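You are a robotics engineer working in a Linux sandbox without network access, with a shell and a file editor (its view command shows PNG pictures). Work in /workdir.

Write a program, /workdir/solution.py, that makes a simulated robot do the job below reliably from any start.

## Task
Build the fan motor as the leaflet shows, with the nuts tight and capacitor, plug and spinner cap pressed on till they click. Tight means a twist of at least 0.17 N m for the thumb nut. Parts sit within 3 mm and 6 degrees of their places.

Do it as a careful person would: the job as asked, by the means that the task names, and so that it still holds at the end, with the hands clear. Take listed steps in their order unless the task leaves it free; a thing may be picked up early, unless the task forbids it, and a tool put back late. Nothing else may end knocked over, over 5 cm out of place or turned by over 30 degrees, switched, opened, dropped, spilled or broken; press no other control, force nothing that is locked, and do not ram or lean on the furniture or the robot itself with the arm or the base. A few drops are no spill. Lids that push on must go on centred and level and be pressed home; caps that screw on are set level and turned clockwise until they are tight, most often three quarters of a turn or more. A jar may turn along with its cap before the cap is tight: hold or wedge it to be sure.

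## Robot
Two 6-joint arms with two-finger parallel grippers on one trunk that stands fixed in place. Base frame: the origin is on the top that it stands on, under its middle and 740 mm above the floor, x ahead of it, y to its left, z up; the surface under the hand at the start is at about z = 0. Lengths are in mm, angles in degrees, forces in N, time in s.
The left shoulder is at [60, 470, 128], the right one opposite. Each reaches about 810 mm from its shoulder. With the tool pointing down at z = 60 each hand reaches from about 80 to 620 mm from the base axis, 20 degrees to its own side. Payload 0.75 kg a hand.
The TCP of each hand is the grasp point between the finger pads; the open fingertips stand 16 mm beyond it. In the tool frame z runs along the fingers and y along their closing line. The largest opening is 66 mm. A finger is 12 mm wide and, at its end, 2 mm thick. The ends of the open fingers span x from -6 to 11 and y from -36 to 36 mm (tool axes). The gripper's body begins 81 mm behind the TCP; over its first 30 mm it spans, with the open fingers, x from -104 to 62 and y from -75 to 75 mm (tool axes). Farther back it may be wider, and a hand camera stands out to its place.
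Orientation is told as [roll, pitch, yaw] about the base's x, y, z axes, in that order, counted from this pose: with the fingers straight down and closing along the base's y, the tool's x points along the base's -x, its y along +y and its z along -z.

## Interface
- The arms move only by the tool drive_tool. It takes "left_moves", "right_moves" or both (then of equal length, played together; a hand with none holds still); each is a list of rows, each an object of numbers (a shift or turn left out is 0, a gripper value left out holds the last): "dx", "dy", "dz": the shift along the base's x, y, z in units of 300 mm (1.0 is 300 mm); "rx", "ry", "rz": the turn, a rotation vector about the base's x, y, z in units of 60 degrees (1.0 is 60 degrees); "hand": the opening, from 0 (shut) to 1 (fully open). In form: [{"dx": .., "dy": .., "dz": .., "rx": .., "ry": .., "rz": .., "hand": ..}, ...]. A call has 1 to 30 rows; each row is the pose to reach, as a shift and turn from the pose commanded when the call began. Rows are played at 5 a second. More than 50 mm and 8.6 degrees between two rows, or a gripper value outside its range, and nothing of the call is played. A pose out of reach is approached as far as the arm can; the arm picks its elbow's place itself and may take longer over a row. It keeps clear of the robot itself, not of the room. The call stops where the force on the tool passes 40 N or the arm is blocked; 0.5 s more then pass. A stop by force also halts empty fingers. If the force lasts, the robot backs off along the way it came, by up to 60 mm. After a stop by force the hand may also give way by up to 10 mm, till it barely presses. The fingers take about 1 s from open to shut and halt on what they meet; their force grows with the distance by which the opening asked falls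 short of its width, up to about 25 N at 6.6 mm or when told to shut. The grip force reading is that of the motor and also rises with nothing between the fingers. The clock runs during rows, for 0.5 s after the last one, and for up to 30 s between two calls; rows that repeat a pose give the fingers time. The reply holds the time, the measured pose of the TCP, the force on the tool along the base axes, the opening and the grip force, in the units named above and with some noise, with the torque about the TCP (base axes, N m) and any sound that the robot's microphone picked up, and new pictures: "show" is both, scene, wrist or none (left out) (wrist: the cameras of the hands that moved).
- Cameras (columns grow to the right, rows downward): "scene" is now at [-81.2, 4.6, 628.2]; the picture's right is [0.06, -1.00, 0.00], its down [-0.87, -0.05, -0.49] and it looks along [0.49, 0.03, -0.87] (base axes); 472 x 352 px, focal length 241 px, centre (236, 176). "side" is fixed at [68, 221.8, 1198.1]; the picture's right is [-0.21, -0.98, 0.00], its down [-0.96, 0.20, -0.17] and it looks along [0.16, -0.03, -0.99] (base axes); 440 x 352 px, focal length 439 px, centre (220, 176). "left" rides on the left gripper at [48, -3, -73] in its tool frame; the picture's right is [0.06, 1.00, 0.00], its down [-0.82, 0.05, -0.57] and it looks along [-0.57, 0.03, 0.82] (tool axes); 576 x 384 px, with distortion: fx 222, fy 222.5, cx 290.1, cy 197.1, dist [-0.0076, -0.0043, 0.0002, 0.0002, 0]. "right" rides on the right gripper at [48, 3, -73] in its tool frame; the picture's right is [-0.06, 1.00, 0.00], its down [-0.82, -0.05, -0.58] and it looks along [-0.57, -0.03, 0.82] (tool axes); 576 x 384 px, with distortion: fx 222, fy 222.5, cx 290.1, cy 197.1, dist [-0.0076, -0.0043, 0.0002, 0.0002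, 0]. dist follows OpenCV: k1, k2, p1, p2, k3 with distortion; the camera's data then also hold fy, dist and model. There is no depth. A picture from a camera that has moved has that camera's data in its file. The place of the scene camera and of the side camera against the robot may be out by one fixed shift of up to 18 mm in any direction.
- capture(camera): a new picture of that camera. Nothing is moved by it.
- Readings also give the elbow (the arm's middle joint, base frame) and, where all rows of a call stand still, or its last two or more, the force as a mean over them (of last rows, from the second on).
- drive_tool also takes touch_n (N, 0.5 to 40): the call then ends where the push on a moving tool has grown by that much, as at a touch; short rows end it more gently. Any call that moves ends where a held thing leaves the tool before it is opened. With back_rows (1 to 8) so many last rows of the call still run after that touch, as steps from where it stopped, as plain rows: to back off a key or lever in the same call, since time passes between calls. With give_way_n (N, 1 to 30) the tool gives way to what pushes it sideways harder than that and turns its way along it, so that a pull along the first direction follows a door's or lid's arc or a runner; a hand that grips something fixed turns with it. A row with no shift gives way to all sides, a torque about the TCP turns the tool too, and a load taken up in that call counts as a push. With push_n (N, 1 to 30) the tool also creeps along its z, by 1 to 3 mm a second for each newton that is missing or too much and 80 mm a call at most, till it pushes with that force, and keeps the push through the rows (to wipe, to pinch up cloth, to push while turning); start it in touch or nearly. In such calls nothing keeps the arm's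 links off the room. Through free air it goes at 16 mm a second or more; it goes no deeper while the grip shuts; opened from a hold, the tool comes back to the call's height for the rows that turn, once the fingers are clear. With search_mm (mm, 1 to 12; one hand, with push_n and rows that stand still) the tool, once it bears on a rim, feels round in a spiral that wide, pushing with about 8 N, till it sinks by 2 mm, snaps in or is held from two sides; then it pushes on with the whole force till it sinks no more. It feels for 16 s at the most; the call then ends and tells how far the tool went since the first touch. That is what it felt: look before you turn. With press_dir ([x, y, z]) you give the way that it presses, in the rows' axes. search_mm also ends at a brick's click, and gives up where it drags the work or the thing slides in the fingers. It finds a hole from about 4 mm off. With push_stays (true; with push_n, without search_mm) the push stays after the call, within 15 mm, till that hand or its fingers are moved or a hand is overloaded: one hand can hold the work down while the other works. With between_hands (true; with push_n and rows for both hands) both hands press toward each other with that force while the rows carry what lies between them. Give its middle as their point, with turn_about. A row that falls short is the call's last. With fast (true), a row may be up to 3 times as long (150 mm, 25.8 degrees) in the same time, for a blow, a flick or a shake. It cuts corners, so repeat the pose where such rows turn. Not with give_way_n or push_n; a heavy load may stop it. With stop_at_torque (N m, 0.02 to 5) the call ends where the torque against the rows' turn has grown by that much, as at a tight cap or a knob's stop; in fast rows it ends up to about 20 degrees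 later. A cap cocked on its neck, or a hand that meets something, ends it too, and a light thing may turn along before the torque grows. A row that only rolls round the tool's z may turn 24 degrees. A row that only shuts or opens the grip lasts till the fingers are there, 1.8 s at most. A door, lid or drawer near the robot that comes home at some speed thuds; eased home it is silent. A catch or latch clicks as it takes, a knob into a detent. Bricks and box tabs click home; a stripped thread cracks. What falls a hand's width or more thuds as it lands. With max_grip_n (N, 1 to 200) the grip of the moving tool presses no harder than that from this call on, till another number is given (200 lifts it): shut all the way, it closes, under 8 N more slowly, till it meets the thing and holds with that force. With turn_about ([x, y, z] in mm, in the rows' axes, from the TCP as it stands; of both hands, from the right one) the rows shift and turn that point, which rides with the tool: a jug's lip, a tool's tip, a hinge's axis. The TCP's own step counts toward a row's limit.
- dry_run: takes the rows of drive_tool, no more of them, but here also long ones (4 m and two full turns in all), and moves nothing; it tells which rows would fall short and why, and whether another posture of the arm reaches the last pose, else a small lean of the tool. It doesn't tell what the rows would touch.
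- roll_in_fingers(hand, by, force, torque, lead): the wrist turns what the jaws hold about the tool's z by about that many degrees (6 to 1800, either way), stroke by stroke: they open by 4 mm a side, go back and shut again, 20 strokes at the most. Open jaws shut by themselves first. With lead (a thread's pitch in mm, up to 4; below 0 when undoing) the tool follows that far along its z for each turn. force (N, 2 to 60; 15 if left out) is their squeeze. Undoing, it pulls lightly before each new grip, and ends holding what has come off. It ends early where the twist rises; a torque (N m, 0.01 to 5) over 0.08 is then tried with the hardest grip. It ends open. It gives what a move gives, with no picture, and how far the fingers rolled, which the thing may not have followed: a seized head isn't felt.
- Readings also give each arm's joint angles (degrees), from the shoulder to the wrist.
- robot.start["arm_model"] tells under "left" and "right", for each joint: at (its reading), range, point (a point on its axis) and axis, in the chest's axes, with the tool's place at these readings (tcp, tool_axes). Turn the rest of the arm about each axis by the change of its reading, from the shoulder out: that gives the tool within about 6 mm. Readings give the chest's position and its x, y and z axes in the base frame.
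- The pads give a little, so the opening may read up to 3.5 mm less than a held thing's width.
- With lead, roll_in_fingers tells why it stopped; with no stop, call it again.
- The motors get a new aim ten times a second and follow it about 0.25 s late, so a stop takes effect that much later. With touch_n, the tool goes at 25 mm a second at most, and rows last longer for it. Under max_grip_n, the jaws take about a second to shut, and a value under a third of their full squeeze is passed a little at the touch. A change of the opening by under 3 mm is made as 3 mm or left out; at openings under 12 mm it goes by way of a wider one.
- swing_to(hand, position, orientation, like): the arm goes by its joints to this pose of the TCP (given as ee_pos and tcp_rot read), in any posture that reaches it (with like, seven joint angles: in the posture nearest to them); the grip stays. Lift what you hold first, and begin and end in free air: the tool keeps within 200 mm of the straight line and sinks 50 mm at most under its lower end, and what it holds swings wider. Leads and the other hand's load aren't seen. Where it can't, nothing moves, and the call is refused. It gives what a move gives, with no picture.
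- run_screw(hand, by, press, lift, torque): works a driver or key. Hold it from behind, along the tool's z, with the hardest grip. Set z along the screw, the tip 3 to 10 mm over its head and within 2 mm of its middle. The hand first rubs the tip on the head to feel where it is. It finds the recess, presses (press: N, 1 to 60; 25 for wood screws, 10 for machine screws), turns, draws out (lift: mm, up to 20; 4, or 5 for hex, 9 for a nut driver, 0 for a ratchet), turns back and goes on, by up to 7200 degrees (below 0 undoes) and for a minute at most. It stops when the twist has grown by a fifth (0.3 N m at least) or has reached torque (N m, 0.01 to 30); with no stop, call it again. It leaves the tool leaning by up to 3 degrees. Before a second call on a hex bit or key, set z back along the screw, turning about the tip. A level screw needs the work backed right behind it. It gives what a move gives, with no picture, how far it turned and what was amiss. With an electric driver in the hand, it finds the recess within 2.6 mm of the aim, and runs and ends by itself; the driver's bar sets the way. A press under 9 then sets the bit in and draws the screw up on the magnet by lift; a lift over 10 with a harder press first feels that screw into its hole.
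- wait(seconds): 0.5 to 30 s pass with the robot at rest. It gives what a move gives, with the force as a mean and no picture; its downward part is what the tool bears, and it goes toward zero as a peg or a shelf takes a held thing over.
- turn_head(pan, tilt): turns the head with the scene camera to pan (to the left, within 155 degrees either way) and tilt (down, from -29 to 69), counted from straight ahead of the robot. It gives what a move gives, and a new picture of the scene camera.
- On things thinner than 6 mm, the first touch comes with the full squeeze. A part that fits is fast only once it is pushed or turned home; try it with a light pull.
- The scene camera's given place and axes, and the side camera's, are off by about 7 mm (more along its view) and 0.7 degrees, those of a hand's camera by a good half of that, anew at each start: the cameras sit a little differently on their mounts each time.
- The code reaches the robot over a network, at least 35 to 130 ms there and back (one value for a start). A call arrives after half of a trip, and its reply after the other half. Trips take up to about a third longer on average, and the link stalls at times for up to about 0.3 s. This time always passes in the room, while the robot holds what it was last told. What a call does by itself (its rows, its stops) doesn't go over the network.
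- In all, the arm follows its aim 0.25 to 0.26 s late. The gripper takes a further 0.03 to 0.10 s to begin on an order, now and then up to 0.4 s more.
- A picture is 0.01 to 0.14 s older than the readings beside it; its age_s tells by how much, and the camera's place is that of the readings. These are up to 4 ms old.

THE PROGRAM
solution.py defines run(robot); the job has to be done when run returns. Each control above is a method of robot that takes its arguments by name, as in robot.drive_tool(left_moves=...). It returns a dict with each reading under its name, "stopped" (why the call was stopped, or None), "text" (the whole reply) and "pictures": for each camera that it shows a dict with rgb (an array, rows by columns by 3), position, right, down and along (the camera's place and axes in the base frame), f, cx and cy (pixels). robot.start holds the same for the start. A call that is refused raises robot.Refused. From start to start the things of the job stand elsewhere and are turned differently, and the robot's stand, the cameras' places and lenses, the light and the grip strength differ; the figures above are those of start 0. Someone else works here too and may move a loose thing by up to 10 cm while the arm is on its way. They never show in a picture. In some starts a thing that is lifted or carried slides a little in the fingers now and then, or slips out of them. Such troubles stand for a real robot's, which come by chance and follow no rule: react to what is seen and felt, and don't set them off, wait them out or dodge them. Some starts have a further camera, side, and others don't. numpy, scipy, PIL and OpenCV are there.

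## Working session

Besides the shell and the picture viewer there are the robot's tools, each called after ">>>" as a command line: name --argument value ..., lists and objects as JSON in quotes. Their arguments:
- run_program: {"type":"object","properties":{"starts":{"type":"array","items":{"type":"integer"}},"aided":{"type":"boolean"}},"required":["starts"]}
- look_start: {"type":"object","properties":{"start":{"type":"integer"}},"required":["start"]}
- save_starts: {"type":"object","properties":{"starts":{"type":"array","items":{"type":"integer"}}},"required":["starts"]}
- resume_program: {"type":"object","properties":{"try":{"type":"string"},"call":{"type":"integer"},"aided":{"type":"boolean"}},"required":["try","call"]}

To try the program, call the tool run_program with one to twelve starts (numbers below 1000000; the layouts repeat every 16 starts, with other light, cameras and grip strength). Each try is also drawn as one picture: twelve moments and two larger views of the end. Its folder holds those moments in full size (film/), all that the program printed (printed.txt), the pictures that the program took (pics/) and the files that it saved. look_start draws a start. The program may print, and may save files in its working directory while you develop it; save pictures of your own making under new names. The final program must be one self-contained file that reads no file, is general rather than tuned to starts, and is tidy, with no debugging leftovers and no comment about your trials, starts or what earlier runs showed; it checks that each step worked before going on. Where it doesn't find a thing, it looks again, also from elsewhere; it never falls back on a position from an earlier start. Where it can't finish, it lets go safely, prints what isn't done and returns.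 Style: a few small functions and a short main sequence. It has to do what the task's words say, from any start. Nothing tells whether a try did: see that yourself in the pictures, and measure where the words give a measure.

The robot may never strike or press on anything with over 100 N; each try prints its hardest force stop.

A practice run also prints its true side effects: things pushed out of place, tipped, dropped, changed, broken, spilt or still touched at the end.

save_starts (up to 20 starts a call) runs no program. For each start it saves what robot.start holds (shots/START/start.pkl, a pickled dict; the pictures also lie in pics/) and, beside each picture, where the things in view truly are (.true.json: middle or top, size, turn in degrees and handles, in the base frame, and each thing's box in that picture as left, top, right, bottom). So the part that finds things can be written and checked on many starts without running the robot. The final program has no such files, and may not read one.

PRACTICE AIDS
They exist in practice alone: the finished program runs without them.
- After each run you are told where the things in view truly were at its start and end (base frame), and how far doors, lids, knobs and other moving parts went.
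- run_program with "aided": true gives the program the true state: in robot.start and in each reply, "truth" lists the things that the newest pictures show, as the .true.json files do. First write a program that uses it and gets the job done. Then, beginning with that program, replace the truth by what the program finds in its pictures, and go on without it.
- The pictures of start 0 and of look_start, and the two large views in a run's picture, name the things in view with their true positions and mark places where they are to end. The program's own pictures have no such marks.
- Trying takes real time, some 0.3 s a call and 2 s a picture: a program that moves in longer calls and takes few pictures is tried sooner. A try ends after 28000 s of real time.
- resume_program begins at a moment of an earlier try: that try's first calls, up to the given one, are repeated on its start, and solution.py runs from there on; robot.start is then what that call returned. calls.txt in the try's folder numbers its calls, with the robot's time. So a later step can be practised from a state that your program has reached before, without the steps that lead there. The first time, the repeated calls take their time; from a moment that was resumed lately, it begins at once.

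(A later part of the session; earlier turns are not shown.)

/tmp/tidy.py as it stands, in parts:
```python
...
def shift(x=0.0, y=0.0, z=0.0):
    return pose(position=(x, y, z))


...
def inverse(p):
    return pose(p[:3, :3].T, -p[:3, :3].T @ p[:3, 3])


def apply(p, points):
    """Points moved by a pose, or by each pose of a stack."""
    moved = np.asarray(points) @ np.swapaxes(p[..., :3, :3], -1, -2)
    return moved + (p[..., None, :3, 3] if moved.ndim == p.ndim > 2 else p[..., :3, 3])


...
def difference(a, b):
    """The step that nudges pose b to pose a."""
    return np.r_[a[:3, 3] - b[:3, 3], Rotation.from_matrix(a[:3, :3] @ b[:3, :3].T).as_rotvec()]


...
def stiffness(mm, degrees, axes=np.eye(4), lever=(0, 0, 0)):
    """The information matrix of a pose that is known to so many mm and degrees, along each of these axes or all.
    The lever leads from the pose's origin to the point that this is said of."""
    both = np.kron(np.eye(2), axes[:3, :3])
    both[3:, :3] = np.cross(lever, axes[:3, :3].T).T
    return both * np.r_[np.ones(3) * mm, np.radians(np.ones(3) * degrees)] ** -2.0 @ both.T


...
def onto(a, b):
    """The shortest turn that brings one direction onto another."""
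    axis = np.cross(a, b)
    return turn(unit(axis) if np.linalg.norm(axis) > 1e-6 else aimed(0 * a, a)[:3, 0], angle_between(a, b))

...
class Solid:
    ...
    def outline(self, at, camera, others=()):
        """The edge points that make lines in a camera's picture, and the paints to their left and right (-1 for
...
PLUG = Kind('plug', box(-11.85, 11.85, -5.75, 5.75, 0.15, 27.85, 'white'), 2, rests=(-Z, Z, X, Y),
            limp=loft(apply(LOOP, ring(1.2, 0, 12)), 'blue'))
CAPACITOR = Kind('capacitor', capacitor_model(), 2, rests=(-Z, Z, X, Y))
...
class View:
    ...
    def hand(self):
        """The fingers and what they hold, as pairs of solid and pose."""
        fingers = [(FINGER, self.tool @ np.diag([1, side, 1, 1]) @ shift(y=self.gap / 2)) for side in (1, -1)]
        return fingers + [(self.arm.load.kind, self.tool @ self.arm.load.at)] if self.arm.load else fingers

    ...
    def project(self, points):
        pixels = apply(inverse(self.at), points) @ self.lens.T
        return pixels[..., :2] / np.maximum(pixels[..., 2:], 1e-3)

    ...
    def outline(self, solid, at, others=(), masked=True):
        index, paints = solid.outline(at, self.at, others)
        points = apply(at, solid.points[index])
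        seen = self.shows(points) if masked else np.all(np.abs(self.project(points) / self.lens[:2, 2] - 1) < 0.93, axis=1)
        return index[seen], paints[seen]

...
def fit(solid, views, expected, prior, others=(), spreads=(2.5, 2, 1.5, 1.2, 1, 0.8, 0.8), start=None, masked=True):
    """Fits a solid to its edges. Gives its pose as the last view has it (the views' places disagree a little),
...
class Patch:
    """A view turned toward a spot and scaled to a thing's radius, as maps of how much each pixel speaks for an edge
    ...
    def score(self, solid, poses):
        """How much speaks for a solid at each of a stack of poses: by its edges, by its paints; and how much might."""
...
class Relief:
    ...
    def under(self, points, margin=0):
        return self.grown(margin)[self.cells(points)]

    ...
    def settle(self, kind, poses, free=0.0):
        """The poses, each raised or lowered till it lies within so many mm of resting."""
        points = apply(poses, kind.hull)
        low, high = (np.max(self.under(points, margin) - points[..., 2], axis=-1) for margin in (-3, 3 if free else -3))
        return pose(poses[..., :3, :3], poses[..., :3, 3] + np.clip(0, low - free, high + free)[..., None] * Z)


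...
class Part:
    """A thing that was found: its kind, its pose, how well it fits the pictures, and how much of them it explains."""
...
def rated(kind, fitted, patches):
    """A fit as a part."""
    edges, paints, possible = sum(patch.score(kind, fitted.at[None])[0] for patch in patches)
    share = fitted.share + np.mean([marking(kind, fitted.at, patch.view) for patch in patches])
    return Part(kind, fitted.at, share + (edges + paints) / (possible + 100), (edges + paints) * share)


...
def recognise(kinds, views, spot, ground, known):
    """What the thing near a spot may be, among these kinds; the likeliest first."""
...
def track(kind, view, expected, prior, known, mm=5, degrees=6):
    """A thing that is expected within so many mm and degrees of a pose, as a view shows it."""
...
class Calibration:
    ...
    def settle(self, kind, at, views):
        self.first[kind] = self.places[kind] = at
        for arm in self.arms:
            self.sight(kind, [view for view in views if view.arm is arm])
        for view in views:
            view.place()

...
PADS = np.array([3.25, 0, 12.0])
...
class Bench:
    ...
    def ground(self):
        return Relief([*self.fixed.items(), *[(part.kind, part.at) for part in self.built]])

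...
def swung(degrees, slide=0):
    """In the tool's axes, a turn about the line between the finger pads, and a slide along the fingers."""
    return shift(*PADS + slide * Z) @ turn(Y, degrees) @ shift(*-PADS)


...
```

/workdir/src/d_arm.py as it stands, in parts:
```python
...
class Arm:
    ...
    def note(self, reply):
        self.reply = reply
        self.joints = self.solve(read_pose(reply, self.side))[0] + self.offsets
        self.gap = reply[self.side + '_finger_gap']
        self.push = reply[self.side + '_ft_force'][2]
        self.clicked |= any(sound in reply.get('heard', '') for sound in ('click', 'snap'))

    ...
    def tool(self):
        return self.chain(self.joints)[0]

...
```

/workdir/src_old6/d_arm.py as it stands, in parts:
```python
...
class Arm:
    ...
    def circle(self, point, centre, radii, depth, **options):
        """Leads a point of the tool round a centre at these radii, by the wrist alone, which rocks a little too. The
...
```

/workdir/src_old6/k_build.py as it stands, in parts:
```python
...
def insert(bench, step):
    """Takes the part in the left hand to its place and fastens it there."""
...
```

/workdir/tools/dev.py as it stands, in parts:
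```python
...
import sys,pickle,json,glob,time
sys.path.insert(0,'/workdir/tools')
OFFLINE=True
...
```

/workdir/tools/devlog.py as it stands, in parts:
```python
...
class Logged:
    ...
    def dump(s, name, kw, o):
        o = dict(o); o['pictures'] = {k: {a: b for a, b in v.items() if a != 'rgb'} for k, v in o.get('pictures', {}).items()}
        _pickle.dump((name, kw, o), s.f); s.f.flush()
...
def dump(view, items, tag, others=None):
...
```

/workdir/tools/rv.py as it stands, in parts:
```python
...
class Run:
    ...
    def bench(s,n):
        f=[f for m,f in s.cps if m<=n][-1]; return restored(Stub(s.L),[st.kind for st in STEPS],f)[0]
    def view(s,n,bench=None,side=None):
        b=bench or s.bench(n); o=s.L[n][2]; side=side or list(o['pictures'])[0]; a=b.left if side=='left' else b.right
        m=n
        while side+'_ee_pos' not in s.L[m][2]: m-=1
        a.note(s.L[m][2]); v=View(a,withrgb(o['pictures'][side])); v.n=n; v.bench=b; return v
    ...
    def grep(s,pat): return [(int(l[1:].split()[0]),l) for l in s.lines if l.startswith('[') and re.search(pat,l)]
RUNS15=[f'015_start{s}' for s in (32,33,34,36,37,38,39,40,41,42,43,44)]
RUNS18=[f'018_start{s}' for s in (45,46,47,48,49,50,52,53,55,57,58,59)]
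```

View /workdir/view/m.png

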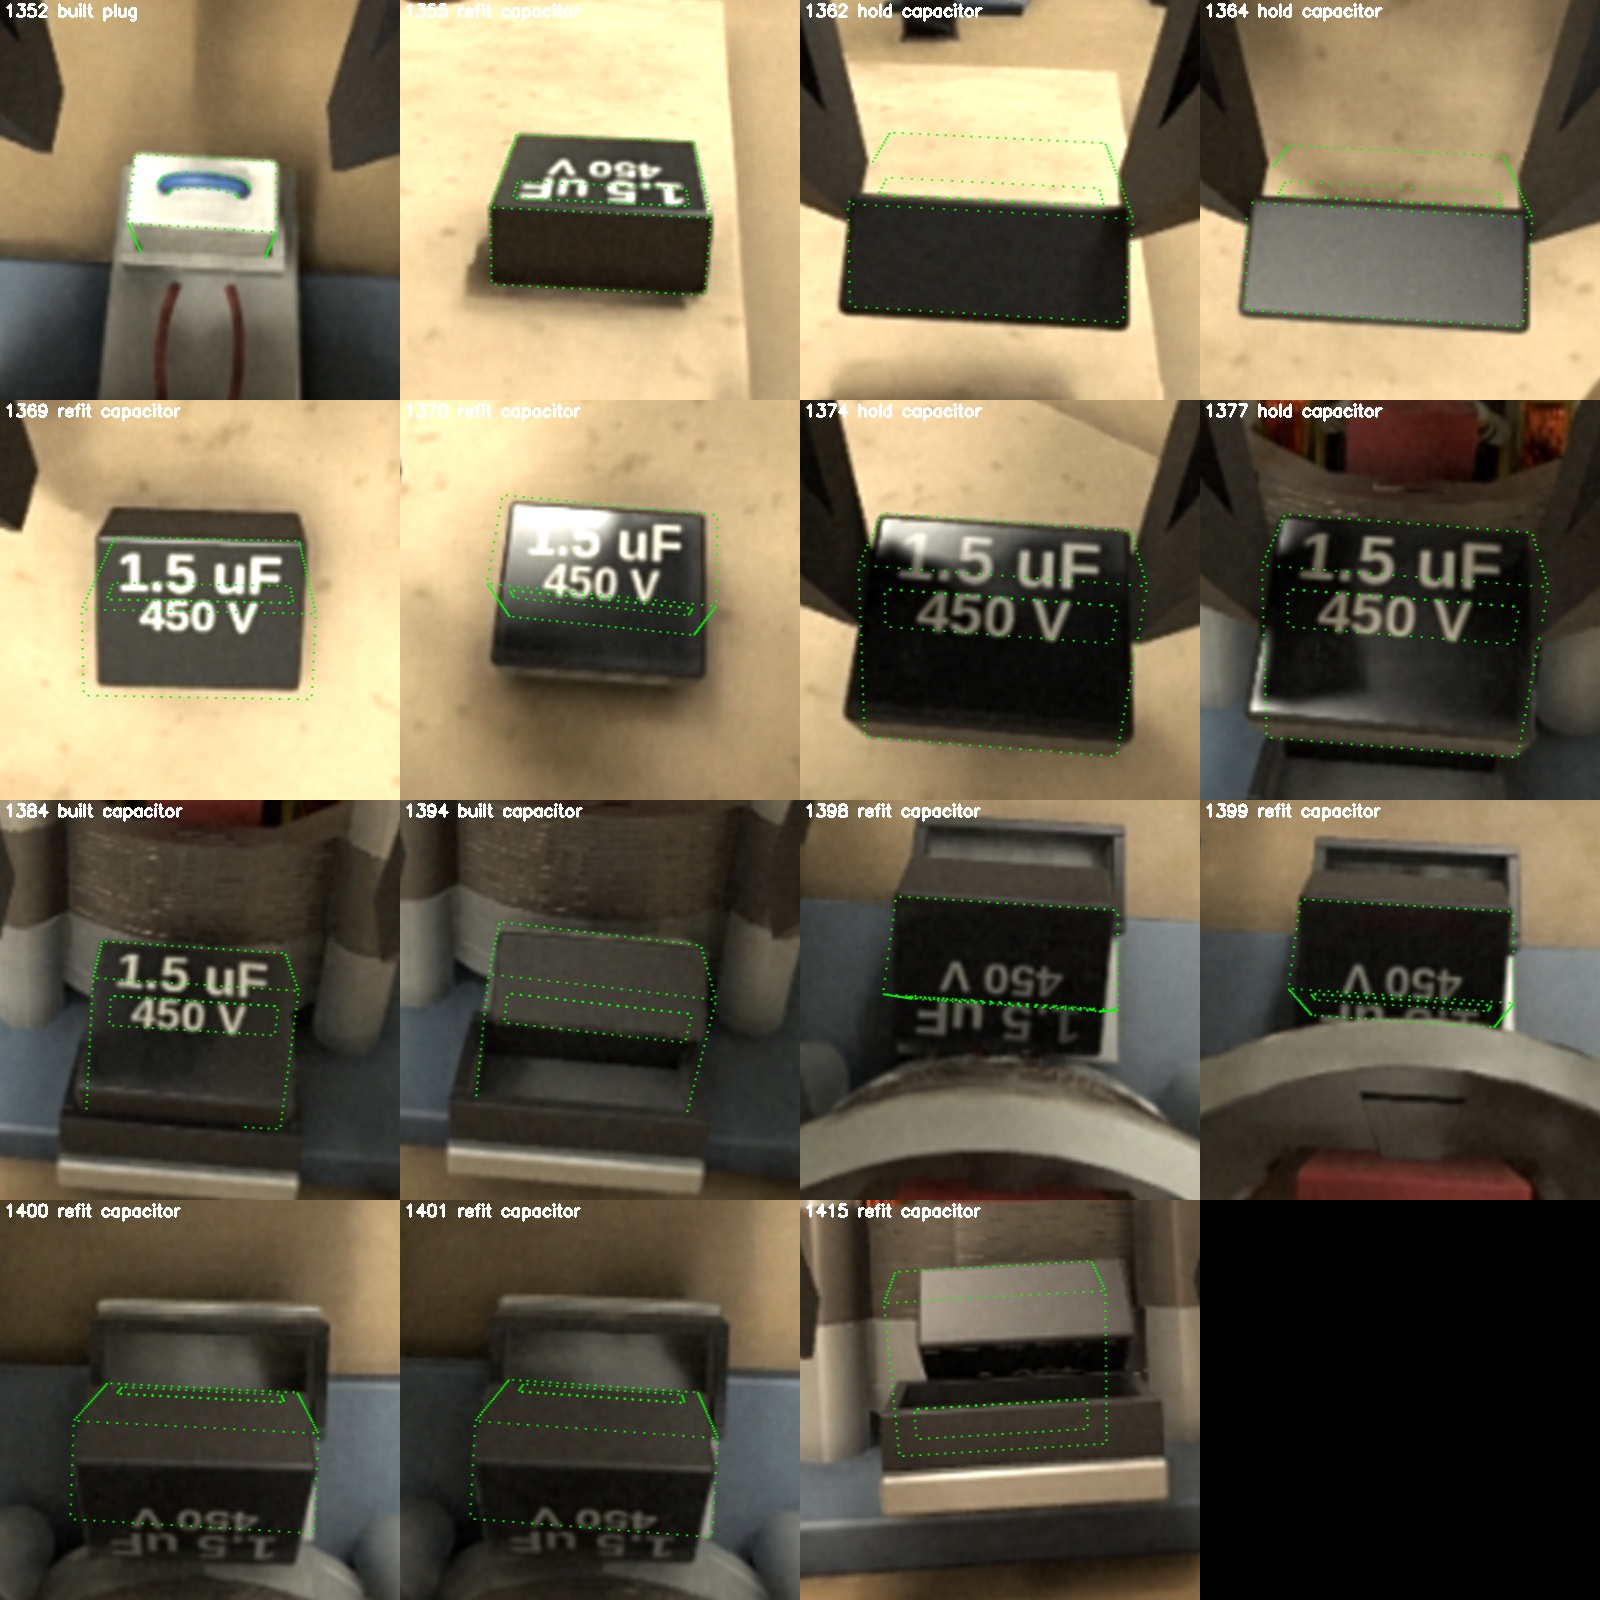

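```bash
cd /workdir; for f in hb hs hs2 logs devlog; do echo "--- $f"; cat tools/$f.py | head -70; done; cat exp/e15.py; cat tools/mk.sh
```

```text
--- hb
from dev import *
def edges(skins):
    out=[]
    for loops,_ in skins:
        for l in loops: out+= [(l[i],l[(i+1)%len(l)]) for i in range(len(l))]
        for a,b in zip(loops,loops[1:]): out+=list(zip(a,b))
    return out
def bx(x0,x1,y0,y1,z0,z1): return [(np.array([np.c_[rectangle(x0,x1,y0,y1),np.full(4,z)] for z in (z0,z1)]),None)]
M=[(bx(-38,38,-75,75,-105,-81),(0,255,0)),(placed(bx(-21,21,-21,21,-23,0),shift(-82.5,0,-104.6)@turn(Y,25)),(0,255,255)),(bx(34,62,-14,14,-100,-73),(255,0,255)),([(c.reshape(-1,4,3),None) for c in finger_corners(66)],(255,255,0))]
ims=[]
for st,cam,h in ((0,'scene','left'),(0,'scene','right'),(0,'side','right'),(5,'scene','left'),(12,'scene','left'),(8,'scene','right')):
    s=pickle.load(open(f'/workdir/shots/{st}/start.pkl','rb')); p=s['pictures'][cam]; C=camera_pose(p); T=read_pose(s,h); sc=4
    im=cv2.resize(np.uint8(255*(p['rgb'][...,::-1]/255.)**.5),None,fx=sc,fy=sc,interpolation=cv2.INTER_CUBIC)
    def pr(q): q=apply(inverse(C)@T,q); return ((q[:2]/q[2]*p['f']+[p['cx'],p['cy']])*sc).astype(int)
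    for sk,col in M:
        for a,b in edges(sk): cv2.line(im,pr(a),pr(b),col,1,cv2.LINE_AA)
    ims.append(cv2.getRectSubPix(im,(560,520),tuple(pr(np.array([-20,0,-80.])).astype(float))))
cv2.imwrite('/workdir/view/a.png',np.vstack([np.hstack(ims[:3]),np.hstack(ims[3:])]))
--- hs
import re, sys, glob, collections, numpy as np
def arr(s): return np.array([float(x) for x in s.split()])
rows = collections.defaultdict(list)
for f in sorted(sum((glob.glob(f'runs/{p}_start*/dev.txt') for p in sys.argv[1:]), [])):
    last = None
    for line in open(f):
        m = re.match(r'\[(\d+) \d+s\]\s+hold (.*?) gap (\S+) len (\S+) \[(.*?)\] \[(.*?)\] TRUE \[(.*?)\] tilt (\S+)', line)
        if m: last = m; continue
        b = re.match(r'\[(\d+) \d+s\]\s+base share (\S+) len (\S+) \[(.*?)\]', line)
        if b and last and last[1] == b[1]:
            rows[last[2]].append((f.split('/')[1], arr(last[5]).max(), arr(last[7]), arr(b[4]), float(b[2]), float(last[8])))
            last = None
for k, r in rows.items():
    print(k)
    for run in sorted({x[0] for x in r}):
        s = [x for x in r if x[0] == run]
        sh = np.array([x[1] for x in s]); e = np.array([x[2] + x[3][:3] for x in s])
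        good = sh > 0.75 * sh.max()
        print('  ', run, 'n', len(s), 'share max %.2f med %.2f min %.2f' % (sh.max(), np.median(sh), sh.min()), 'good', good.sum(), 'err', np.median(e[good], 0).round(1), 'sd', e[good].std(0).round(1), 'base sh %.2f' % np.median([x[4] for x in s]), 'bad z', np.round(e[~good, 2][:5]))
--- hs2
import re, sys, glob, collections, numpy as np
def arr(s): return np.array([float(x) for x in s.split()])
rows = collections.defaultdict(list)
for f in sorted(sum((glob.glob(f'runs/{p}_start*/dev.txt') for p in sys.argv[1:]), [])):
    fresh, rf, plan = False, None, ''
    for line in open(f):
        if ' plan ' in line: plan = line[line.find('lean'):].strip()
        if 'gripped gap' in line: fresh = True
        m = re.match(r'\[(\d+) \d+s\]\s+refit (.*?) q (\S+) \[(.*?)\] \[(.*?)\]', line)
        if m: rf = m
        m = re.match(r'\[(\d+) \d+s\]\s+hold (.*?) gap (\S+) len (\S+) \[(.*?)\] \[(.*?)\]', line)
        if m and fresh:
            rows[m[2]].append((f.split('/')[1], arr(m[5]).max(), arr(m[6]), arr(rf[5])[2], plan)); fresh = False
for k, r in rows.items():
    d = np.array([x[2] for x in r]); print(k, len(r), 'share %.2f..%.2f' % (min(x[1] for x in r), max(x[1] for x in r)), 'median', np.median(d, 0).round(1), 'mad', (1.48 * np.median(np.abs(d - np.median(d, 0)), 0)).round(1), 'refit dz %.1f' % np.median([x[3] for x in r]))
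    if k in ('plug', 'capacitor', 'spinner cap'):
        for x in r: print('    ', x[0], x[1], x[2].round(1), x[3], x[4])
--- logs
from dev import *
def loadlog(run):
    f=open(f'/workdir/runs/{run}/log.pkl','rb'); L=[]
    while True:
        try: L.append(pickle.load(f))
        except (EOFError,pickle.UnpicklingError): break
    for cam in ('left','right','scene','side'):
        fs=sorted(glob.glob(f'/workdir/runs/{run}/pics/*_{cam}.png'),key=lambda f:int(os.path.basename(f).split('_')[0]))
        ps=[l[2]['pictures'][cam] for l in L if cam in l[2]['pictures']]
        for p,f in zip(ps,fs): p['file']=f
    return L
def withrgb(p): return dict(p,rgb=np.ascontiguousarray(cv2.imread(p['file'])[...,::-1]))
def full(o): return dict(o,pictures={k:withrgb(p) for k,p in o['pictures'].items() if 'file' in p})
class Stub:
    def __init__(s,L): s.start=L[0][2]
--- devlog


# ---- dev only
import pickle as _pickle, time as _time, traceback as _tb, glob as _glob, os as _os
cv2.setNumThreads(1)
class Logged:
    def __init__(s, robot):
        global _R
        _R = s; s.r = robot; s.start = robot.start; s.Refused = robot.Refused; s.f = open('log.pkl', 'wb'); s.n = 0; s.t = robot.start.get('time_s', 0); s.dump('start', {}, robot.start)
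    def dump(s, name, kw, o):
        o = dict(o); o['pictures'] = {k: {a: b for a, b in v.items() if a != 'rgb'} for k, v in o.get('pictures', {}).items()}
        _pickle.dump((name, kw, o), s.f); s.f.flush()
    def __getattr__(s, name):
        def call(**kw):
            o = getattr(s.r, name)(**kw); s.n += 1; s.dump(name, kw, o); s.t = o.get('time_s', s.t); s.last = o
            if o.get('stopped') and 'as much as was asked' not in o['stopped']: log('   STOP', o['stopped'][:170])
            return o
        return call
_LOG = open('dev.txt', 'w') if not globals().get('OFFLINE') else None
_R = None
def log(*a):
    print(*([f'[{_R.n} {_R.t:.0f}s]'] if _R else []), *a, file=_LOG, flush=True)
np.set_printoptions(precision=2, suppress=True, linewidth=220)
DEG = np.array([1, 1, 1, 57.2958, 57.2958, 57.2958])
def _kinds(): return {k.name: k for k in globals().values() if isinstance(k, Kind)}
def state_of(bench):
    parts = lambda L: [(p.kind.name, p.at, p.quality, p.evidence) for p in L]
    return dict(arms=[{k: v for k, v in vars(a).items() if k not in ('robot', 'reply', 'load')} for a in bench.arms], working=bench.working.side,
                fixed={k.name: v for k, v in bench.fixed.items()}, leaflets=parts(bench.leaflets), built=parts(bench.built), loose=parts(bench.loose), clutter=np.uint16(bench.clutter))
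def checkpoint(bench, tag, **more):
    import zlib
    open(f'cp_{_R.n}_{tag}.z', 'wb').write(zlib.compress(_pickle.dumps(dict(state_of(bench), t=_R.t, **more))))
def restored(robot, needed, path):
    import zlib
    d = _pickle.loads(zlib.decompress(open(path, 'rb').read())); K = _kinds(); b = Bench.__new__(Bench); b.needed = collections.Counter(needed); b.arms = []
    for v in d['arms']:
        a = Arm.__new__(Arm); vars(a).update(v); a.robot = robot; a.load = None; a.reply = dict(robot.start, pictures={}); b.arms.append(a)
    b.arms = tuple(b.arms); b.left, b.right = b.arms; b.working = b.left if d['working'] == 'left' else b.right
    b.bumps = 0; b.fixed = {K[k]: v for k, v in d['fixed'].items() if k in K}; b.leaflets, b.built, b.loose = ([Part(K[p[0]], *p[1:]) for p in d.get(k, [])] for k in ('leaflets', 'built', 'loose')); b.clutter = np.float32(d['clutter'])
    return b, d
_ND = [0]
def dump(view, items, tag, others=None):
    if _R is None: return
    _ND[0] += 1; s, a = items[0]; sc = 3 if s.radius < 40 else 2 if s.radius < 80 else 1.25
    im = cv2.resize(cv2.convertScaleAbs(view.image[..., ::-1], alpha=1.25), None, fx=sc, fy=sc, interpolation=cv2.INTER_CUBIC)
    idx = view.outline(s, a, view.hand[:2] if others is None else others, False)[0]; uv = (view.project(apply(a, s.points[idx])) + 0.5) * sc - 0.5
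    for u, v in uv.clip(-99, 9999): cv2.circle(im, (int(u * 16), int(v * 16)), 7, (0, 255, 0), -1, cv2.LINE_AA, 4)
    c = np.median(uv, axis=0) if len(uv) else np.array([288, 192]) * sc
    im = np.ascontiguousarray(cv2.getRectSubPix(im, (400, 400), tuple(np.float64(c.round().clip(0, 2000) + .5)))[::-1, ::-1])
    cv2.putText(im, f'{_R.n} {tag} {s.name}', (4, 16), 0, .55, (255, 255, 255), 2); cv2.imwrite(f'd_{_ND[0]:03d}_{tag}.jpg', im)
_FP = {0: [340.1, 102.3], 1: [340.1, 100.8], 2: [342.8, 91.7], 4: [330.0, 128.9], 5: [353.8, 350.1], 6: [337.8, 108.3], 7: [308.3, 173.9], 8: [312.6, 167.1], 9: [311.7, 168.6], 10: [344.0, 86.4], 11: [345.8, 78.7], 12: [345.6, 235.8], 13: [342.3, 94.2], 14: [396.1, 470.5], 15: [339.5, 245.5], 16: [342.1, 94.5], 17: [270.8, 104.9], 20: [322.2, 147.7], 21: [300.5, 291.8], 22: [329.9, 129.5], 24: [302.6, 183.9], 25: [306.1, 178.6], 26: [327.2, 137.7], 29: [340.7, 99.3], 30: [289.6, 22.1]}
def which(robot): return min(_FP, key=lambda s: np.linalg.norm(np.subtract(_FP[s], robot.start["left_ee_pos"][:2]))) % 16
def off_place(arm, place): return f"{difference(inverse(place) @ arm.tool @ arm.load.at, np.eye(4)) * DEG} push {arm.push}"
def off_truth(point):
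    T = (getattr(_R, 'last', None) or {}).get('truth') or []
    T = T.get('things', []) if isinstance(T, dict) else T
    if not T: return ''
    t = min(T, key=lambda t: np.linalg.norm(np.subtract(t.get('centre', t.get('top')), point)))
    return f"TRUE {np.subtract(t.get('centre', t.get('top')), point).round(1)} tilt {t.get('tilt')}"
SPOIL = [0]
def spoil(step):
    a = RANDOM.uniform(0, 6.28); log('   spoiled by', SPOIL[0] * np.array([np.cos(a), np.sin(a)])) if SPOIL[0] else None
    return shift(SPOIL[0] * np.cos(a), SPOIL[0] * np.sin(a))

_run = run
def run(robot):
    _run(Logged(robot)); log('END')
#!/bin/bash
# usage: mk.sh exp/e4.py
cd /workdir; cat src/*.py tools/devlog.py $1 > solution.py
```

```bash
cd /workdir; cat tools/dev.py | head -20; cat > /tmp/cap.py <<'EOF'
import sys; sys.path.insert(0,'/workdir/tools')
from rv import *
import dev
name=sys.argv[1]; KIND={'capacitor':CAPACITOR,'plug':PLUG}[name]; tag='s15' if name=='capacitor' else 's14'
def pic(view,at,text,kind=KIND):
    sc=2; im=cv2.resize(cv2.convertScaleAbs(view.image[...,::-1],alpha=1.25),None,fx=sc,fy=sc,interpolation=cv2.INTER_CUBIC)
    idx=view.outline(kind,at,view.hand[:2],False)[0]; uv=(view.project(apply(at,kind.points[idx]))+.5)*sc-.5
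    for u,v in uv.clip(-99,9999): cv2.circle(im,(int(u*16),int(v*16)),7,(0,255,0),-1,cv2.LINE_AA,4)
    c=np.median(uv,axis=0) if len(uv) else np.array([288,192])*sc
    im=np.ascontiguousarray(cv2.getRectSubPix(im,(260,260),tuple(np.float64(c.round().clip(0,2000)+.5)))[::-1,::-1])
    cv2.putText(im,text,(2,14),0,.45,(255,255,0),1); return im
out=[]
for run in sys.argv[3:]:
    try: R=Run(run)
    except Exception as e: continue
    cps=[(m,f) for m,f in R.cps if f.endswith(tag+'.z')]
    if not cps: continue
    b=R.bench(cps[0][0]); b.lost=[]; parts=[p for p in b.loose if p.kind is KIND]
    if not parts: continue
    part=parts[0]; arm=None; on=False
    for n,l in R.grep('.'):
        if 'STEP '+tag[1:] in l: on=True; continue
        if not on: continue
        if 'STEP' in l or 'MISHAP' in l: break
        if ' plan ' in l:
            if name not in l: break
            arm=b.left if ' left ' in l else b.right
        elif 'refit '+name in l:
            arm.load=None; v=R.view(n,b,arm.side); ground=b.ground()
            def tracked(at):
                mm,degrees=(1,3) if part.leans else (.5,.5)
                rested=ground.settle(KIND,at,2*part.leans)
                return track(KIND,v,rested if abs((rested-at)[2,3])<3.5 else at,stiffness((3,3,mm),(degrees,degrees,6),lever=at[:3,:3]@KIND.middle),b.near(part.middle,but=[part]))
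            seen=tracked(part.at); alt=recognise((KIND,),[v],part.middle*[1,1,0],ground,b.near(part.middle,but=[part]))
            a=alt[0] if alt else seen
            ang=min(np.degrees(np.linalg.norm(difference(a.at@s,seen.at)[3:])) for s in KIND.alike)
            print(run,n,'refit q %.2f ev %.0f | alt q %.2f ev %.0f ang %.0f'%(seen.quality,seen.evidence,a.quality,a.evidence,ang),'<<<' if ang>20 and a.quality>seen.quality else '',flush=True)
            out.append(('refit',run,n,ang,seen.quality,a.quality,pic(v,seen.at,f'{run[2:3]}_{run[9:]} {n} q{seen.quality:.2f}'),pic(v,a.at,f'alt q{a.quality:.2f} {ang:.0f}')))
            part.at=seen.at
        elif 'gripped gap' in l:
            arm.note(R.L[n][2]); at=inverse(arm.tool)@part.at
            arm.load=Part(KIND,shift(y=-apply(at,KIND.middle)[1])@at)
        elif 'hold '+name in l:
            load=arm.load; v=R.view(n,b,arm.side); expected=v.tool@load.at
            prior=stiffness((1.5,.4,1),(3,5,1.5),v.tool,apply(v.tool,PADS)-expected[:3,3]); foot=apply(expected,KIND.hull)[:,2].min()
            known=b.near(expected[:3,3],but=[part]); others=v.hand[:2]+[(k,at) for k,at in known if apply(at,k.hull)[:,2].max()>foot]
            patch=Patch(v,apply(expected,KIND.middle),KIND.radius+10,known); res=[]
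            for degs in ((0,-10,10),(-22,22,-36,36),(-50,50,-65,65)):
                fits=[]
                for d,s in itertools.product(degs,(0,-3.5,3.5,-7,7)):
                    f=fit(KIND,[v],v.tool@swung(d,s)@load.at,prior,others,masked=False); e,p,pos=patch.score(KIND,f.at[None])[0]
                    fits.append((f.share*np.sqrt(f.length)*(1-min(.2,d*d/700+abs(s)/20)),rated(KIND,f,[patch]).quality,f,p/(pos+100),difference(inverse(v.tool)@f.at,load.at)[4]*57.3))
                res.append((max(fits,key=lambda t:t[0]),max(fits,key=lambda t:t[1])))
            near=res[0][0]; far=max(res[1][1],res[2][1],key=lambda t:t[1]); over=b.ground().under(expected[:3,3],9)>22
            print(run,n,'hold%s near sh %.2f q %.2f p %.2f sw %.0f | nearq q %.2f sw %.0f | far sh %.2f q %.2f p %.2f sw %.0f'%('*' if over else ' ',near[2].share,near[1],near[3],near[4],res[0][1][1],res[0][1][4],far[2].share,far[1],far[3],far[4]),'<<<' if far[1]>near[1] else '',flush=True)
            out.append(('hold',run,n,far[4]-near[4],near[1],far[1],pic(v,near[2].at,f'{run[2:3]}_{run[9:]} {n} q{near[1]:.2f} s{near[2].share:.2f}'),pic(v,far[2].at,f'far q{far[1]:.2f} {far[4]:.0f}')))
            best=far if far[1]>near[1]+.15 else near
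            load.at=inverse(v.tool)@best[2].at
        elif ' down [' in l:
            arm.note(R.L[n][2]); at=arm.tool@arm.load.at; d=KIND.downs[np.argmin((at[:3,:3]@np.r_[KIND.downs].T)[2])] if True else 0
            ds=np.r_[np.eye(3),-np.eye(3)]@at[:3,:3].T; d=ds[ds[:,2].argmin()]; m=apply(at,KIND.middle)
            at=shift(*m)@onto(d,-Z)@shift(*-m)@at; part.at=b.ground().settle(KIND,at); arm.load=None
pickle.dump(out,open(f'/tmp/cap_{sys.argv[2]}.pkl','wb'))
EOF
A=$(ls -d runs/021_* runs/020_* | xargs -n1 basename); B=$(ls -d runs/019_* runs/018_* | xargs -n1 basename); (timeout 400 python3 /tmp/cap.py capacitor a $A > /tmp/cap_a.txt 2>&1 &); timeout 400 python3 /tmp/cap.py capacitor b $B > /tmp/cap_b.txt 2>&1; sleep 5; wc -l /tmp/cap_?.txt; tail -3 /tmp/cap_a.txt; grep -h '<<<' /tmp/cap_?.txt
```

```text
import os; os.environ['OPENBLAS_NUM_THREADS']='1'
import sys,pickle,json,glob,time
sys.path.insert(0,'/workdir/tools')
OFFLINE=True
for f in sorted(glob.glob('/workdir/src/*.py')): exec(compile(open(f).read(),f,'exec'))
exec(compile(open('/workdir/tools/devlog.py').read(),'devlog.py','exec'))
from mont import mont
np.set_printoptions(precision=2,suppress=True,linewidth=200)
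cv2.setNumThreads(1)
DEG=np.array([1,1,1,57.2958,57.2958,57.2958])
def draw(view,items,scale=2,crop=None,gain=1.3,colours=((0,255,0),(255,0,255),(0,255,255),(255,255,0)),others=(),centre=None,masked=True,labels=None):
    im=cv2.resize(cv2.convertScaleAbs(view.image[...,::-1],alpha=gain),None,fx=scale,fy=scale,interpolation=cv2.INTER_CUBIC); U=[]
    for k,(s,a) in enumerate(items):
        idx=view.outline(s,a,[o for j,o in enumerate(items) if j!=k]+list(others),masked)[0]; uv=(view.project(apply(a,s.points[idx]))+0.5)*scale-0.5; U.append(uv)
        for u,v in uv: cv2.circle(im,(int(u*16),int(v*16)),int(4*scale**.7),colours[k%len(colours)],-1,cv2.LINE_AA,4)
    if crop:
        U=U[0]; c=(view.project(centre)*scale if centre is not None else (U.min(0)+U.max(0))/2 if len(U) else np.array([288,192])*scale); w=int(crop*scale)
        im=cv2.getRectSubPix(im,(w,w),(float(round(c[0]))+.5*(w%2==0),float(round(c[1]))+.5*(w%2==0)))
    im=np.ascontiguousarray(im[::-1,::-1])
    for (s,a),l in zip(items,labels or []):
  118 /tmp/cap_a.txt
  112 /tmp/cap_b.txt
  230 total
020_start86 1073 refit q 0.57 ev 23 | alt q 0.56 ev 22 ang 2 
020_start86 1077 refit q 0.80 ev 62 | alt q 0.82 ev 67 ang 0 
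020_start86 1084 hold  near sh 0.54 q 0.90 p 0.10 sw 1 | nearq q 0.90 sw 1 | far sh 0.62 q 0.94 p 0.15 sw -21 <<<
020_start75 785 hold  near sh 0.49 q 0.98 p 0.21 sw 3 | nearq q 1.06 sw 7 | far sh 0.48 q 1.00 p 0.25 sw 21 <<<
020_start75 800 hold  near sh 0.43 q 0.63 p -0.02 sw 1 | nearq q 0.63 sw 1 | far sh 0.38 q 0.70 p 0.11 sw -21 <<<
020_start75 802 hold* near sh 0.34 q 0.64 p 0.14 sw 0 | nearq q 0.65 sw 1 | far sh 0.37 q 0.66 p 0.07 sw -22 <<<
020_start76 1083 hold  near sh 0.44 q 0.75 p 0.22 sw -1 | nearq q 0.75 sw -1 | far sh 0.37 q 0.80 p 0.24 sw -48 <<<
020_start76 1098 hold  near sh 0.44 q 0.84 p 0.25 sw -2 | nearq q 0.94 sw 6 | far sh 0.40 q 0.92 p 0.27 sw 17 <<<
020_start76 1100 hold  near sh 0.34 q 0.52 p 0.01 sw 2 | nearq q 0.63 sw 11 | far sh 0.34 q 0.59 p 0.01 sw 21 <<<
020_start76 1114 hold* near sh 0.36 q 0.64 p 0.18 sw 2 | nearq q 0.64 sw 2 | far sh 0.41 q 0.70 p 0.12 sw -33 <<<
020_start76 1122 hold* near sh 0.31 q 0.58 p 0.16 sw 0 | nearq q 0.59 sw 0 | far sh 0.31 q 0.59 p 0.12 sw -28 <<<
020_start77 853 hold  near sh 0.41 q 0.77 p 0.19 sw 1 | nearq q 1.03 sw 1 | far sh 0.42 q 0.93 p 0.25 sw 24 <<<
020_start77 855 hold  near sh 0.31 q 0.40 p -0.14 sw -0 | nearq q 0.44 sw -7 | far sh 0.33 q 0.44 p -0.12 sw -11 <<<
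020_start78 1164 hold  near sh 0.38 q 0.74 p 0.15 sw 0 | nearq q 0.79 sw 13 | far sh 0.42 q 0.77 p 0.09 sw 24 <<<
020_start78 1166 hold  near sh 0.46 q 0.69 p 0.09 sw -0 | nearq q 0.94 sw 14 | far sh 0.69 q 1.03 p 0.12 sw 22 <<<
020_start78 1182 hold  near sh 0.31 q 0.52 p -0.02 sw -1 | nearq q 0.54 sw -10 | far sh 0.37 q 0.70 p 0.09 sw -32 <<<
020_start78 1184 hold* near sh 0.50 q 0.74 p 0.11 sw 10 | nearq q 0.78 sw 0 | far sh 0.46 q 0.78 p 0.07 sw 33 <<<
020_start78 1213 hold* near sh 0.45 q 0.73 p 0.15 sw -0 | nearq q 0.78 sw -10 | far sh 0.38 q 0.80 p 0.18 sw 31 <<<
020_start78 1233 hold* near sh 0.47 q 0.74 p 0.12 sw -0 | nearq q 0.77 sw -4 | far sh 0.46 q 0.75 p 0.09 sw 40 <<<
020_start78 1246 hold* near sh 0.45 q 0.70 p 0.12 sw -0 | nearq q 0.76 sw -2 | far sh 0.41 q 0.75 p 0.12 sw 36 <<<
020_start78 1261 hold* near sh 0.45 q 0.67 p 0.10 sw -0 | nearq q 0.68 sw -4 | far sh 0.41 q 0.67 p 0.09 sw 39 <<<
020_start79 880 hold  near sh 0.46 q 0.68 p 0.05 sw -1 | nearq q 0.68 sw -1 | far sh 0.50 q 0.83 p 0.10 sw 28 <<<
020_start79 890 hold  near sh 0.33 q 0.62 p 0.06 sw 1 | nearq q 0.63 sw 1 | far sh 0.39 q 0.70 p 0.09 sw -27 <<<
020_start79 892 hold* near sh 0.29 q 0.59 p 0.15 sw 1 | nearq q 0.63 sw 0 | far sh 0.39 q 0.62 p 0.10 sw -27 <<<
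020_start80 733 hold* near sh 0.35 q 0.70 p 0.16 sw 1 | nearq q 0.70 sw 1 | far sh 0.52 q 0.84 p 0.12 sw -37 <<<
020_start80 734 hold* near sh 0.37 q 0.76 p 0.18 sw 0 | nearq q 0.76 sw 0 | far sh 0.48 q 0.83 p 0.14 sw -38 <<<
020_start81 856 hold  near sh 0.38 q 0.57 p 0.08 sw 0 | nearq q 0.62 sw 13 | far sh 0.50 q 0.83 p 0.14 sw 22 <<<
020_start81 866 hold  near sh 0.32 q 0.57 p 0.07 sw 1 | nearq q 0.57 sw 1 | far sh 0.44 q 0.72 p 0.06 sw -26 <<<
020_start82 988 hold  near sh 0.38 q 0.68 p 0.06 sw -0 | nearq q 0.78 sw 15 | far sh 0.42 q 0.69 p 0.01 sw 25 <<<
020_start82 990 hold  near sh 0.44 q 0.70 p 0.08 sw -0 | nearq q 0.71 sw 13 | far sh 0.63 q 0.92 p 0.14 sw 19 <<<
020_start82 996 refit q 0.66 ev 43 | alt q 0.96 ev 92 ang 20 <<<
020_start82 1002 hold  near sh 0.38 q 0.65 p 0.07 sw 1 | nearq q 0.65 sw 1 | far sh 0.44 q 0.75 p 0.10 sw -27 <<<
020_start82 1018 hold* near sh 0.42 q 0.74 p 0.16 sw -1 | nearq q 0.74 sw -1 | far sh 0.51 q 0.82 p 0.10 sw -28 <<<
020_start82 1024 hold* near sh 0.40 q 0.62 p 0.10 sw 0 | nearq q 0.75 sw -17 | far sh 0.51 q 0.82 p 0.07 sw -27 <<<
020_start84 811 refit q 0.66 ev 40 | alt q 0.81 ev 54 ang 169 <<<
020_start84 823 hold* near sh 0.23 q 0.29 p 0.13 sw -0 | nearq q 0.40 sw -10 | far sh 0.39 q 0.66 p 0.06 sw -27 <<<
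020_start84 864 hold* near sh 0.26 q 0.46 p 0.08 sw -2 | nearq q 0.52 sw 0 | far sh 0.20 q 0.47 p 0.14 sw -64 <<<
020_start84 876 hold* near sh 0.19 q 0.31 p 0.14 sw 1 | nearq q 0.33 sw -2 | far sh 0.18 q 0.38 p 0.23 sw 66 <<<
020_start84 889 hold* near sh 0.18 q 0.31 p 0.15 sw 1 | nearq q 0.33 sw 10 | far sh 0.17 q 0.41 p 0.18 sw -50 <<<
020_start84 892 hold* near sh 0.20 q 0.34 p 0.15 sw 1 | nearq q 0.34 sw 1 | far sh 0.16 q 0.38 p 0.16 sw 69 <<<
020_start84 897 hold* near sh 0.22 q 0.35 p 0.14 sw 0 | nearq q 0.35 sw 0 | far sh 0.18 q 0.39 p 0.19 sw -71 <<<
020_start86 1065 hold  near sh 0.48 q 0.94 p 0.18 sw 2 | nearq q 1.03 sw 3 | far sh 0.54 q 1.03 p 0.23 sw 9 <<<
020_start86 1084 hold  near sh 0.54 q 0.90 p 0.10 sw 1 | nearq q 0.90 sw 1 | far sh 0.62 q 0.94 p 0.15 sw -21 <<<
018_start48 787 hold  near sh 0.51 q 0.92 p 0.27 sw 5 | nearq q 0.95 sw 5 | far sh 0.53 q 0.94 p 0.26 sw 14 <<<
018_start48 804 hold  near sh 0.36 q 0.56 p -0.01 sw 2 | nearq q 0.57 sw 2 | far sh 0.37 q 0.68 p 0.10 sw -21 <<<
018_start48 813 hold* near sh 0.32 q 0.64 p 0.15 sw 0 | nearq q 0.64 sw 0 | far sh 0.35 q 0.64 p 0.15 sw -28 <<<
018_start50 1553 hold  near sh 0.33 q 0.56 p 0.06 sw 0 | nearq q 0.78 sw -17 | far sh 0.50 q 0.85 p 0.10 sw -24 <<<
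018_start50 1595 hold* near sh 0.46 q 0.74 p 0.10 sw 0 | nearq q 0.79 sw 10 | far sh 0.47 q 0.81 p 0.06 sw 14 <<<
018_start52 1070 hold  near sh 0.54 q 0.96 p 0.24 sw 6 | nearq q 0.96 sw 6 | far sh 0.54 q 0.98 p 0.23 sw 3 <<<
018_start52 1088 hold  near sh 0.36 q 0.66 p 0.07 sw 0 | nearq q 0.66 sw 0 | far sh 0.38 q 0.70 p 0.11 sw -20 <<<
018_start52 1094 hold* near sh 0.36 q 0.63 p 0.17 sw 1 | nearq q 0.63 sw 1 | far sh 0.40 q 0.65 p 0.12 sw -27 <<<
018_start52 1105 hold* near sh 0.39 q 0.69 p 0.15 sw 0 | nearq q 0.69 sw 0 | far sh 0.47 q 0.71 p 0.09 sw -26 <<<
018_start52 1117 hold* near sh 0.36 q 0.67 p 0.14 sw 0 | nearq q 0.67 sw 0 | far sh 0.40 q 0.71 p 0.14 sw -28 <<<
018_start53 1397 refit q 0.71 ev 64 | alt q 0.73 ev 73 ang 23 <<<
018_start53 1417 hold  near sh 0.30 q 0.43 p -0.06 sw -3 | nearq q 0.44 sw 2 | far sh 0.28 q 0.43 p -0.03 sw 20 <<<
018_start53 1430 hold  near sh 0.41 q 0.69 p 0.09 sw 1 | nearq q 0.69 sw 1 | far sh 0.39 q 0.71 p 0.10 sw -34 <<<
018_start53 1432 hold* near sh 0.36 q 0.66 p 0.18 sw -0 | nearq q 0.66 sw -0 | far sh 0.45 q 0.74 p 0.10 sw -38 <<<
018_start55 1000 hold  near sh 0.46 q 0.66 p 0.09 sw -0 | nearq q 0.77 sw 11 | far sh 0.65 q 0.91 p 0.15 sw 16 <<<
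018_start55 1006 refit q 0.62 ev 39 | alt q 0.75 ev 57 ang 160 <<<
018_start55 1011 hold  near sh 0.33 q 0.64 p 0.08 sw -0 | nearq q 0.64 sw -0 | far sh 0.40 q 0.65 p 0.04 sw -26 <<<
018_start57 1180 hold  near sh 0.35 q 0.73 p 0.21 sw -0 | nearq q 0.89 sw 0 | far sh 0.41 q 0.89 p 0.23 sw 7 <<<
018_start57 1182 hold  near sh 0.29 q 0.34 p -0.14 sw 5 | nearq q 0.38 sw -7 | far sh 0.25 q 0.38 p -0.01 sw 61 <<<
018_start57 1200 hold* near sh 0.37 q 0.65 p 0.13 sw 0 | nearq q 0.76 sw -16 | far sh 0.49 q 0.71 p 0.10 sw -23 <<<
018_start57 1207 hold* near sh 0.30 q 0.53 p 0.10 sw 1 | nearq q 0.68 sw -16 | far sh 0.40 q 0.66 p 0.12 sw -20 <<<
018_start57 1212 hold* near sh 0.29 q 0.52 p 0.10 sw 0 | nearq q 0.67 sw -16 | far sh 0.40 q 0.67 p 0.11 sw -19 <<<
018_start58 1521 hold  near sh 0.62 q 0.89 p 0.15 sw 6 | nearq q 0.97 sw 5 | far sh 0.56 q 0.92 p 0.11 sw 16 <<<
018_start59 973 hold  near sh 0.50 q 0.82 p 0.11 sw 0 | nearq q 0.83 sw 16 | far sh 0.74 q 1.08 p 0.15 sw 23 <<<
018_start59 979 refit q 0.57 ev 32 | alt q 0.75 ev 54 ang 163 <<<
018_start59 984 hold  near sh 0.37 q 0.64 p 0.08 sw 1 | nearq q 0.64 sw 1 | far sh 0.40 q 0.66 p 0.12 sw -20 <<<
018_start59 993 hold* near sh 0.31 q 0.58 p 0.15 sw -0 | nearq q 0.64 sw 5 | far sh 0.38 q 0.69 p 0.16 sw -28 <<<
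018_start59 999 hold* near sh 0.32 q 0.56 p 0.14 sw 0 | nearq q 0.56 sw 0 | far sh 0.31 q 0.60 p 0.15 sw -27 <<<
018_start59 1005 hold* near sh 0.36 q 0.64 p 0.17 sw 0 | nearq q 0.64 sw 5 | far sh 0.32 q 0.66 p 0.17 sw -27 <<<
```

```bash
cd /workdir; grep -c 021_ /tmp/cap_a.txt; ls runs/021_start95 | head; ls runs/021_start95 | wc -l; cat > /tmp/capv.py <<'EOF'
import pickle,sys,numpy as np,cv2
O=sum((pickle.load(open(f'/tmp/cap_{t}.pkl','rb')) for t in sys.argv[1].split(',')),[])
sel=[o for o in O if o[0]==sys.argv[2] and eval(sys.argv[3])][int(sys.argv[4]):][:21]
ims=[np.hstack(o[6:8]) for o in sel]; ims+=[0*ims[0]]*(-len(ims)%3)
cv2.imwrite('/workdir/view/m.png',np.vstack([np.hstack(ims[i:i+3]) for i in range(0,len(ims),3)])); print(len(sel))
EOF
python3 /tmp/capv.py a,b hold 'o[5]>o[4]+0.1' 0
```

```text
0
calls.txt
cp_105_s1.z
cp_1123_s13.z
cp_124_s2.z
cp_1299_s14.z
cp_1352_s15.z
cp_166_s3.z
cp_219_s4.z
cp_260_s5.z
cp_360_s6.z
216Traceback (most recent call last):
  File "/tmp/capv.py", line 2, in <module>
    O=sum((pickle.load(open(f'/tmp/cap_{t}.pkl','rb')) for t in sys.argv[1].split(',')),[])
  File "/tmp/capv.py", line 2, in <genexpr>
    O=sum((pickle.load(open(f'/tmp/cap_{t}.pkl','rb')) for t in sys.argv[1].split(',')),[])
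                       ~~~~^^^^^^^^^^^^^^^^^^^^^^^^^^
FileNotFoundError: [Errno 2] No such file or directory: '/tmp/cap_a.pkl'
```

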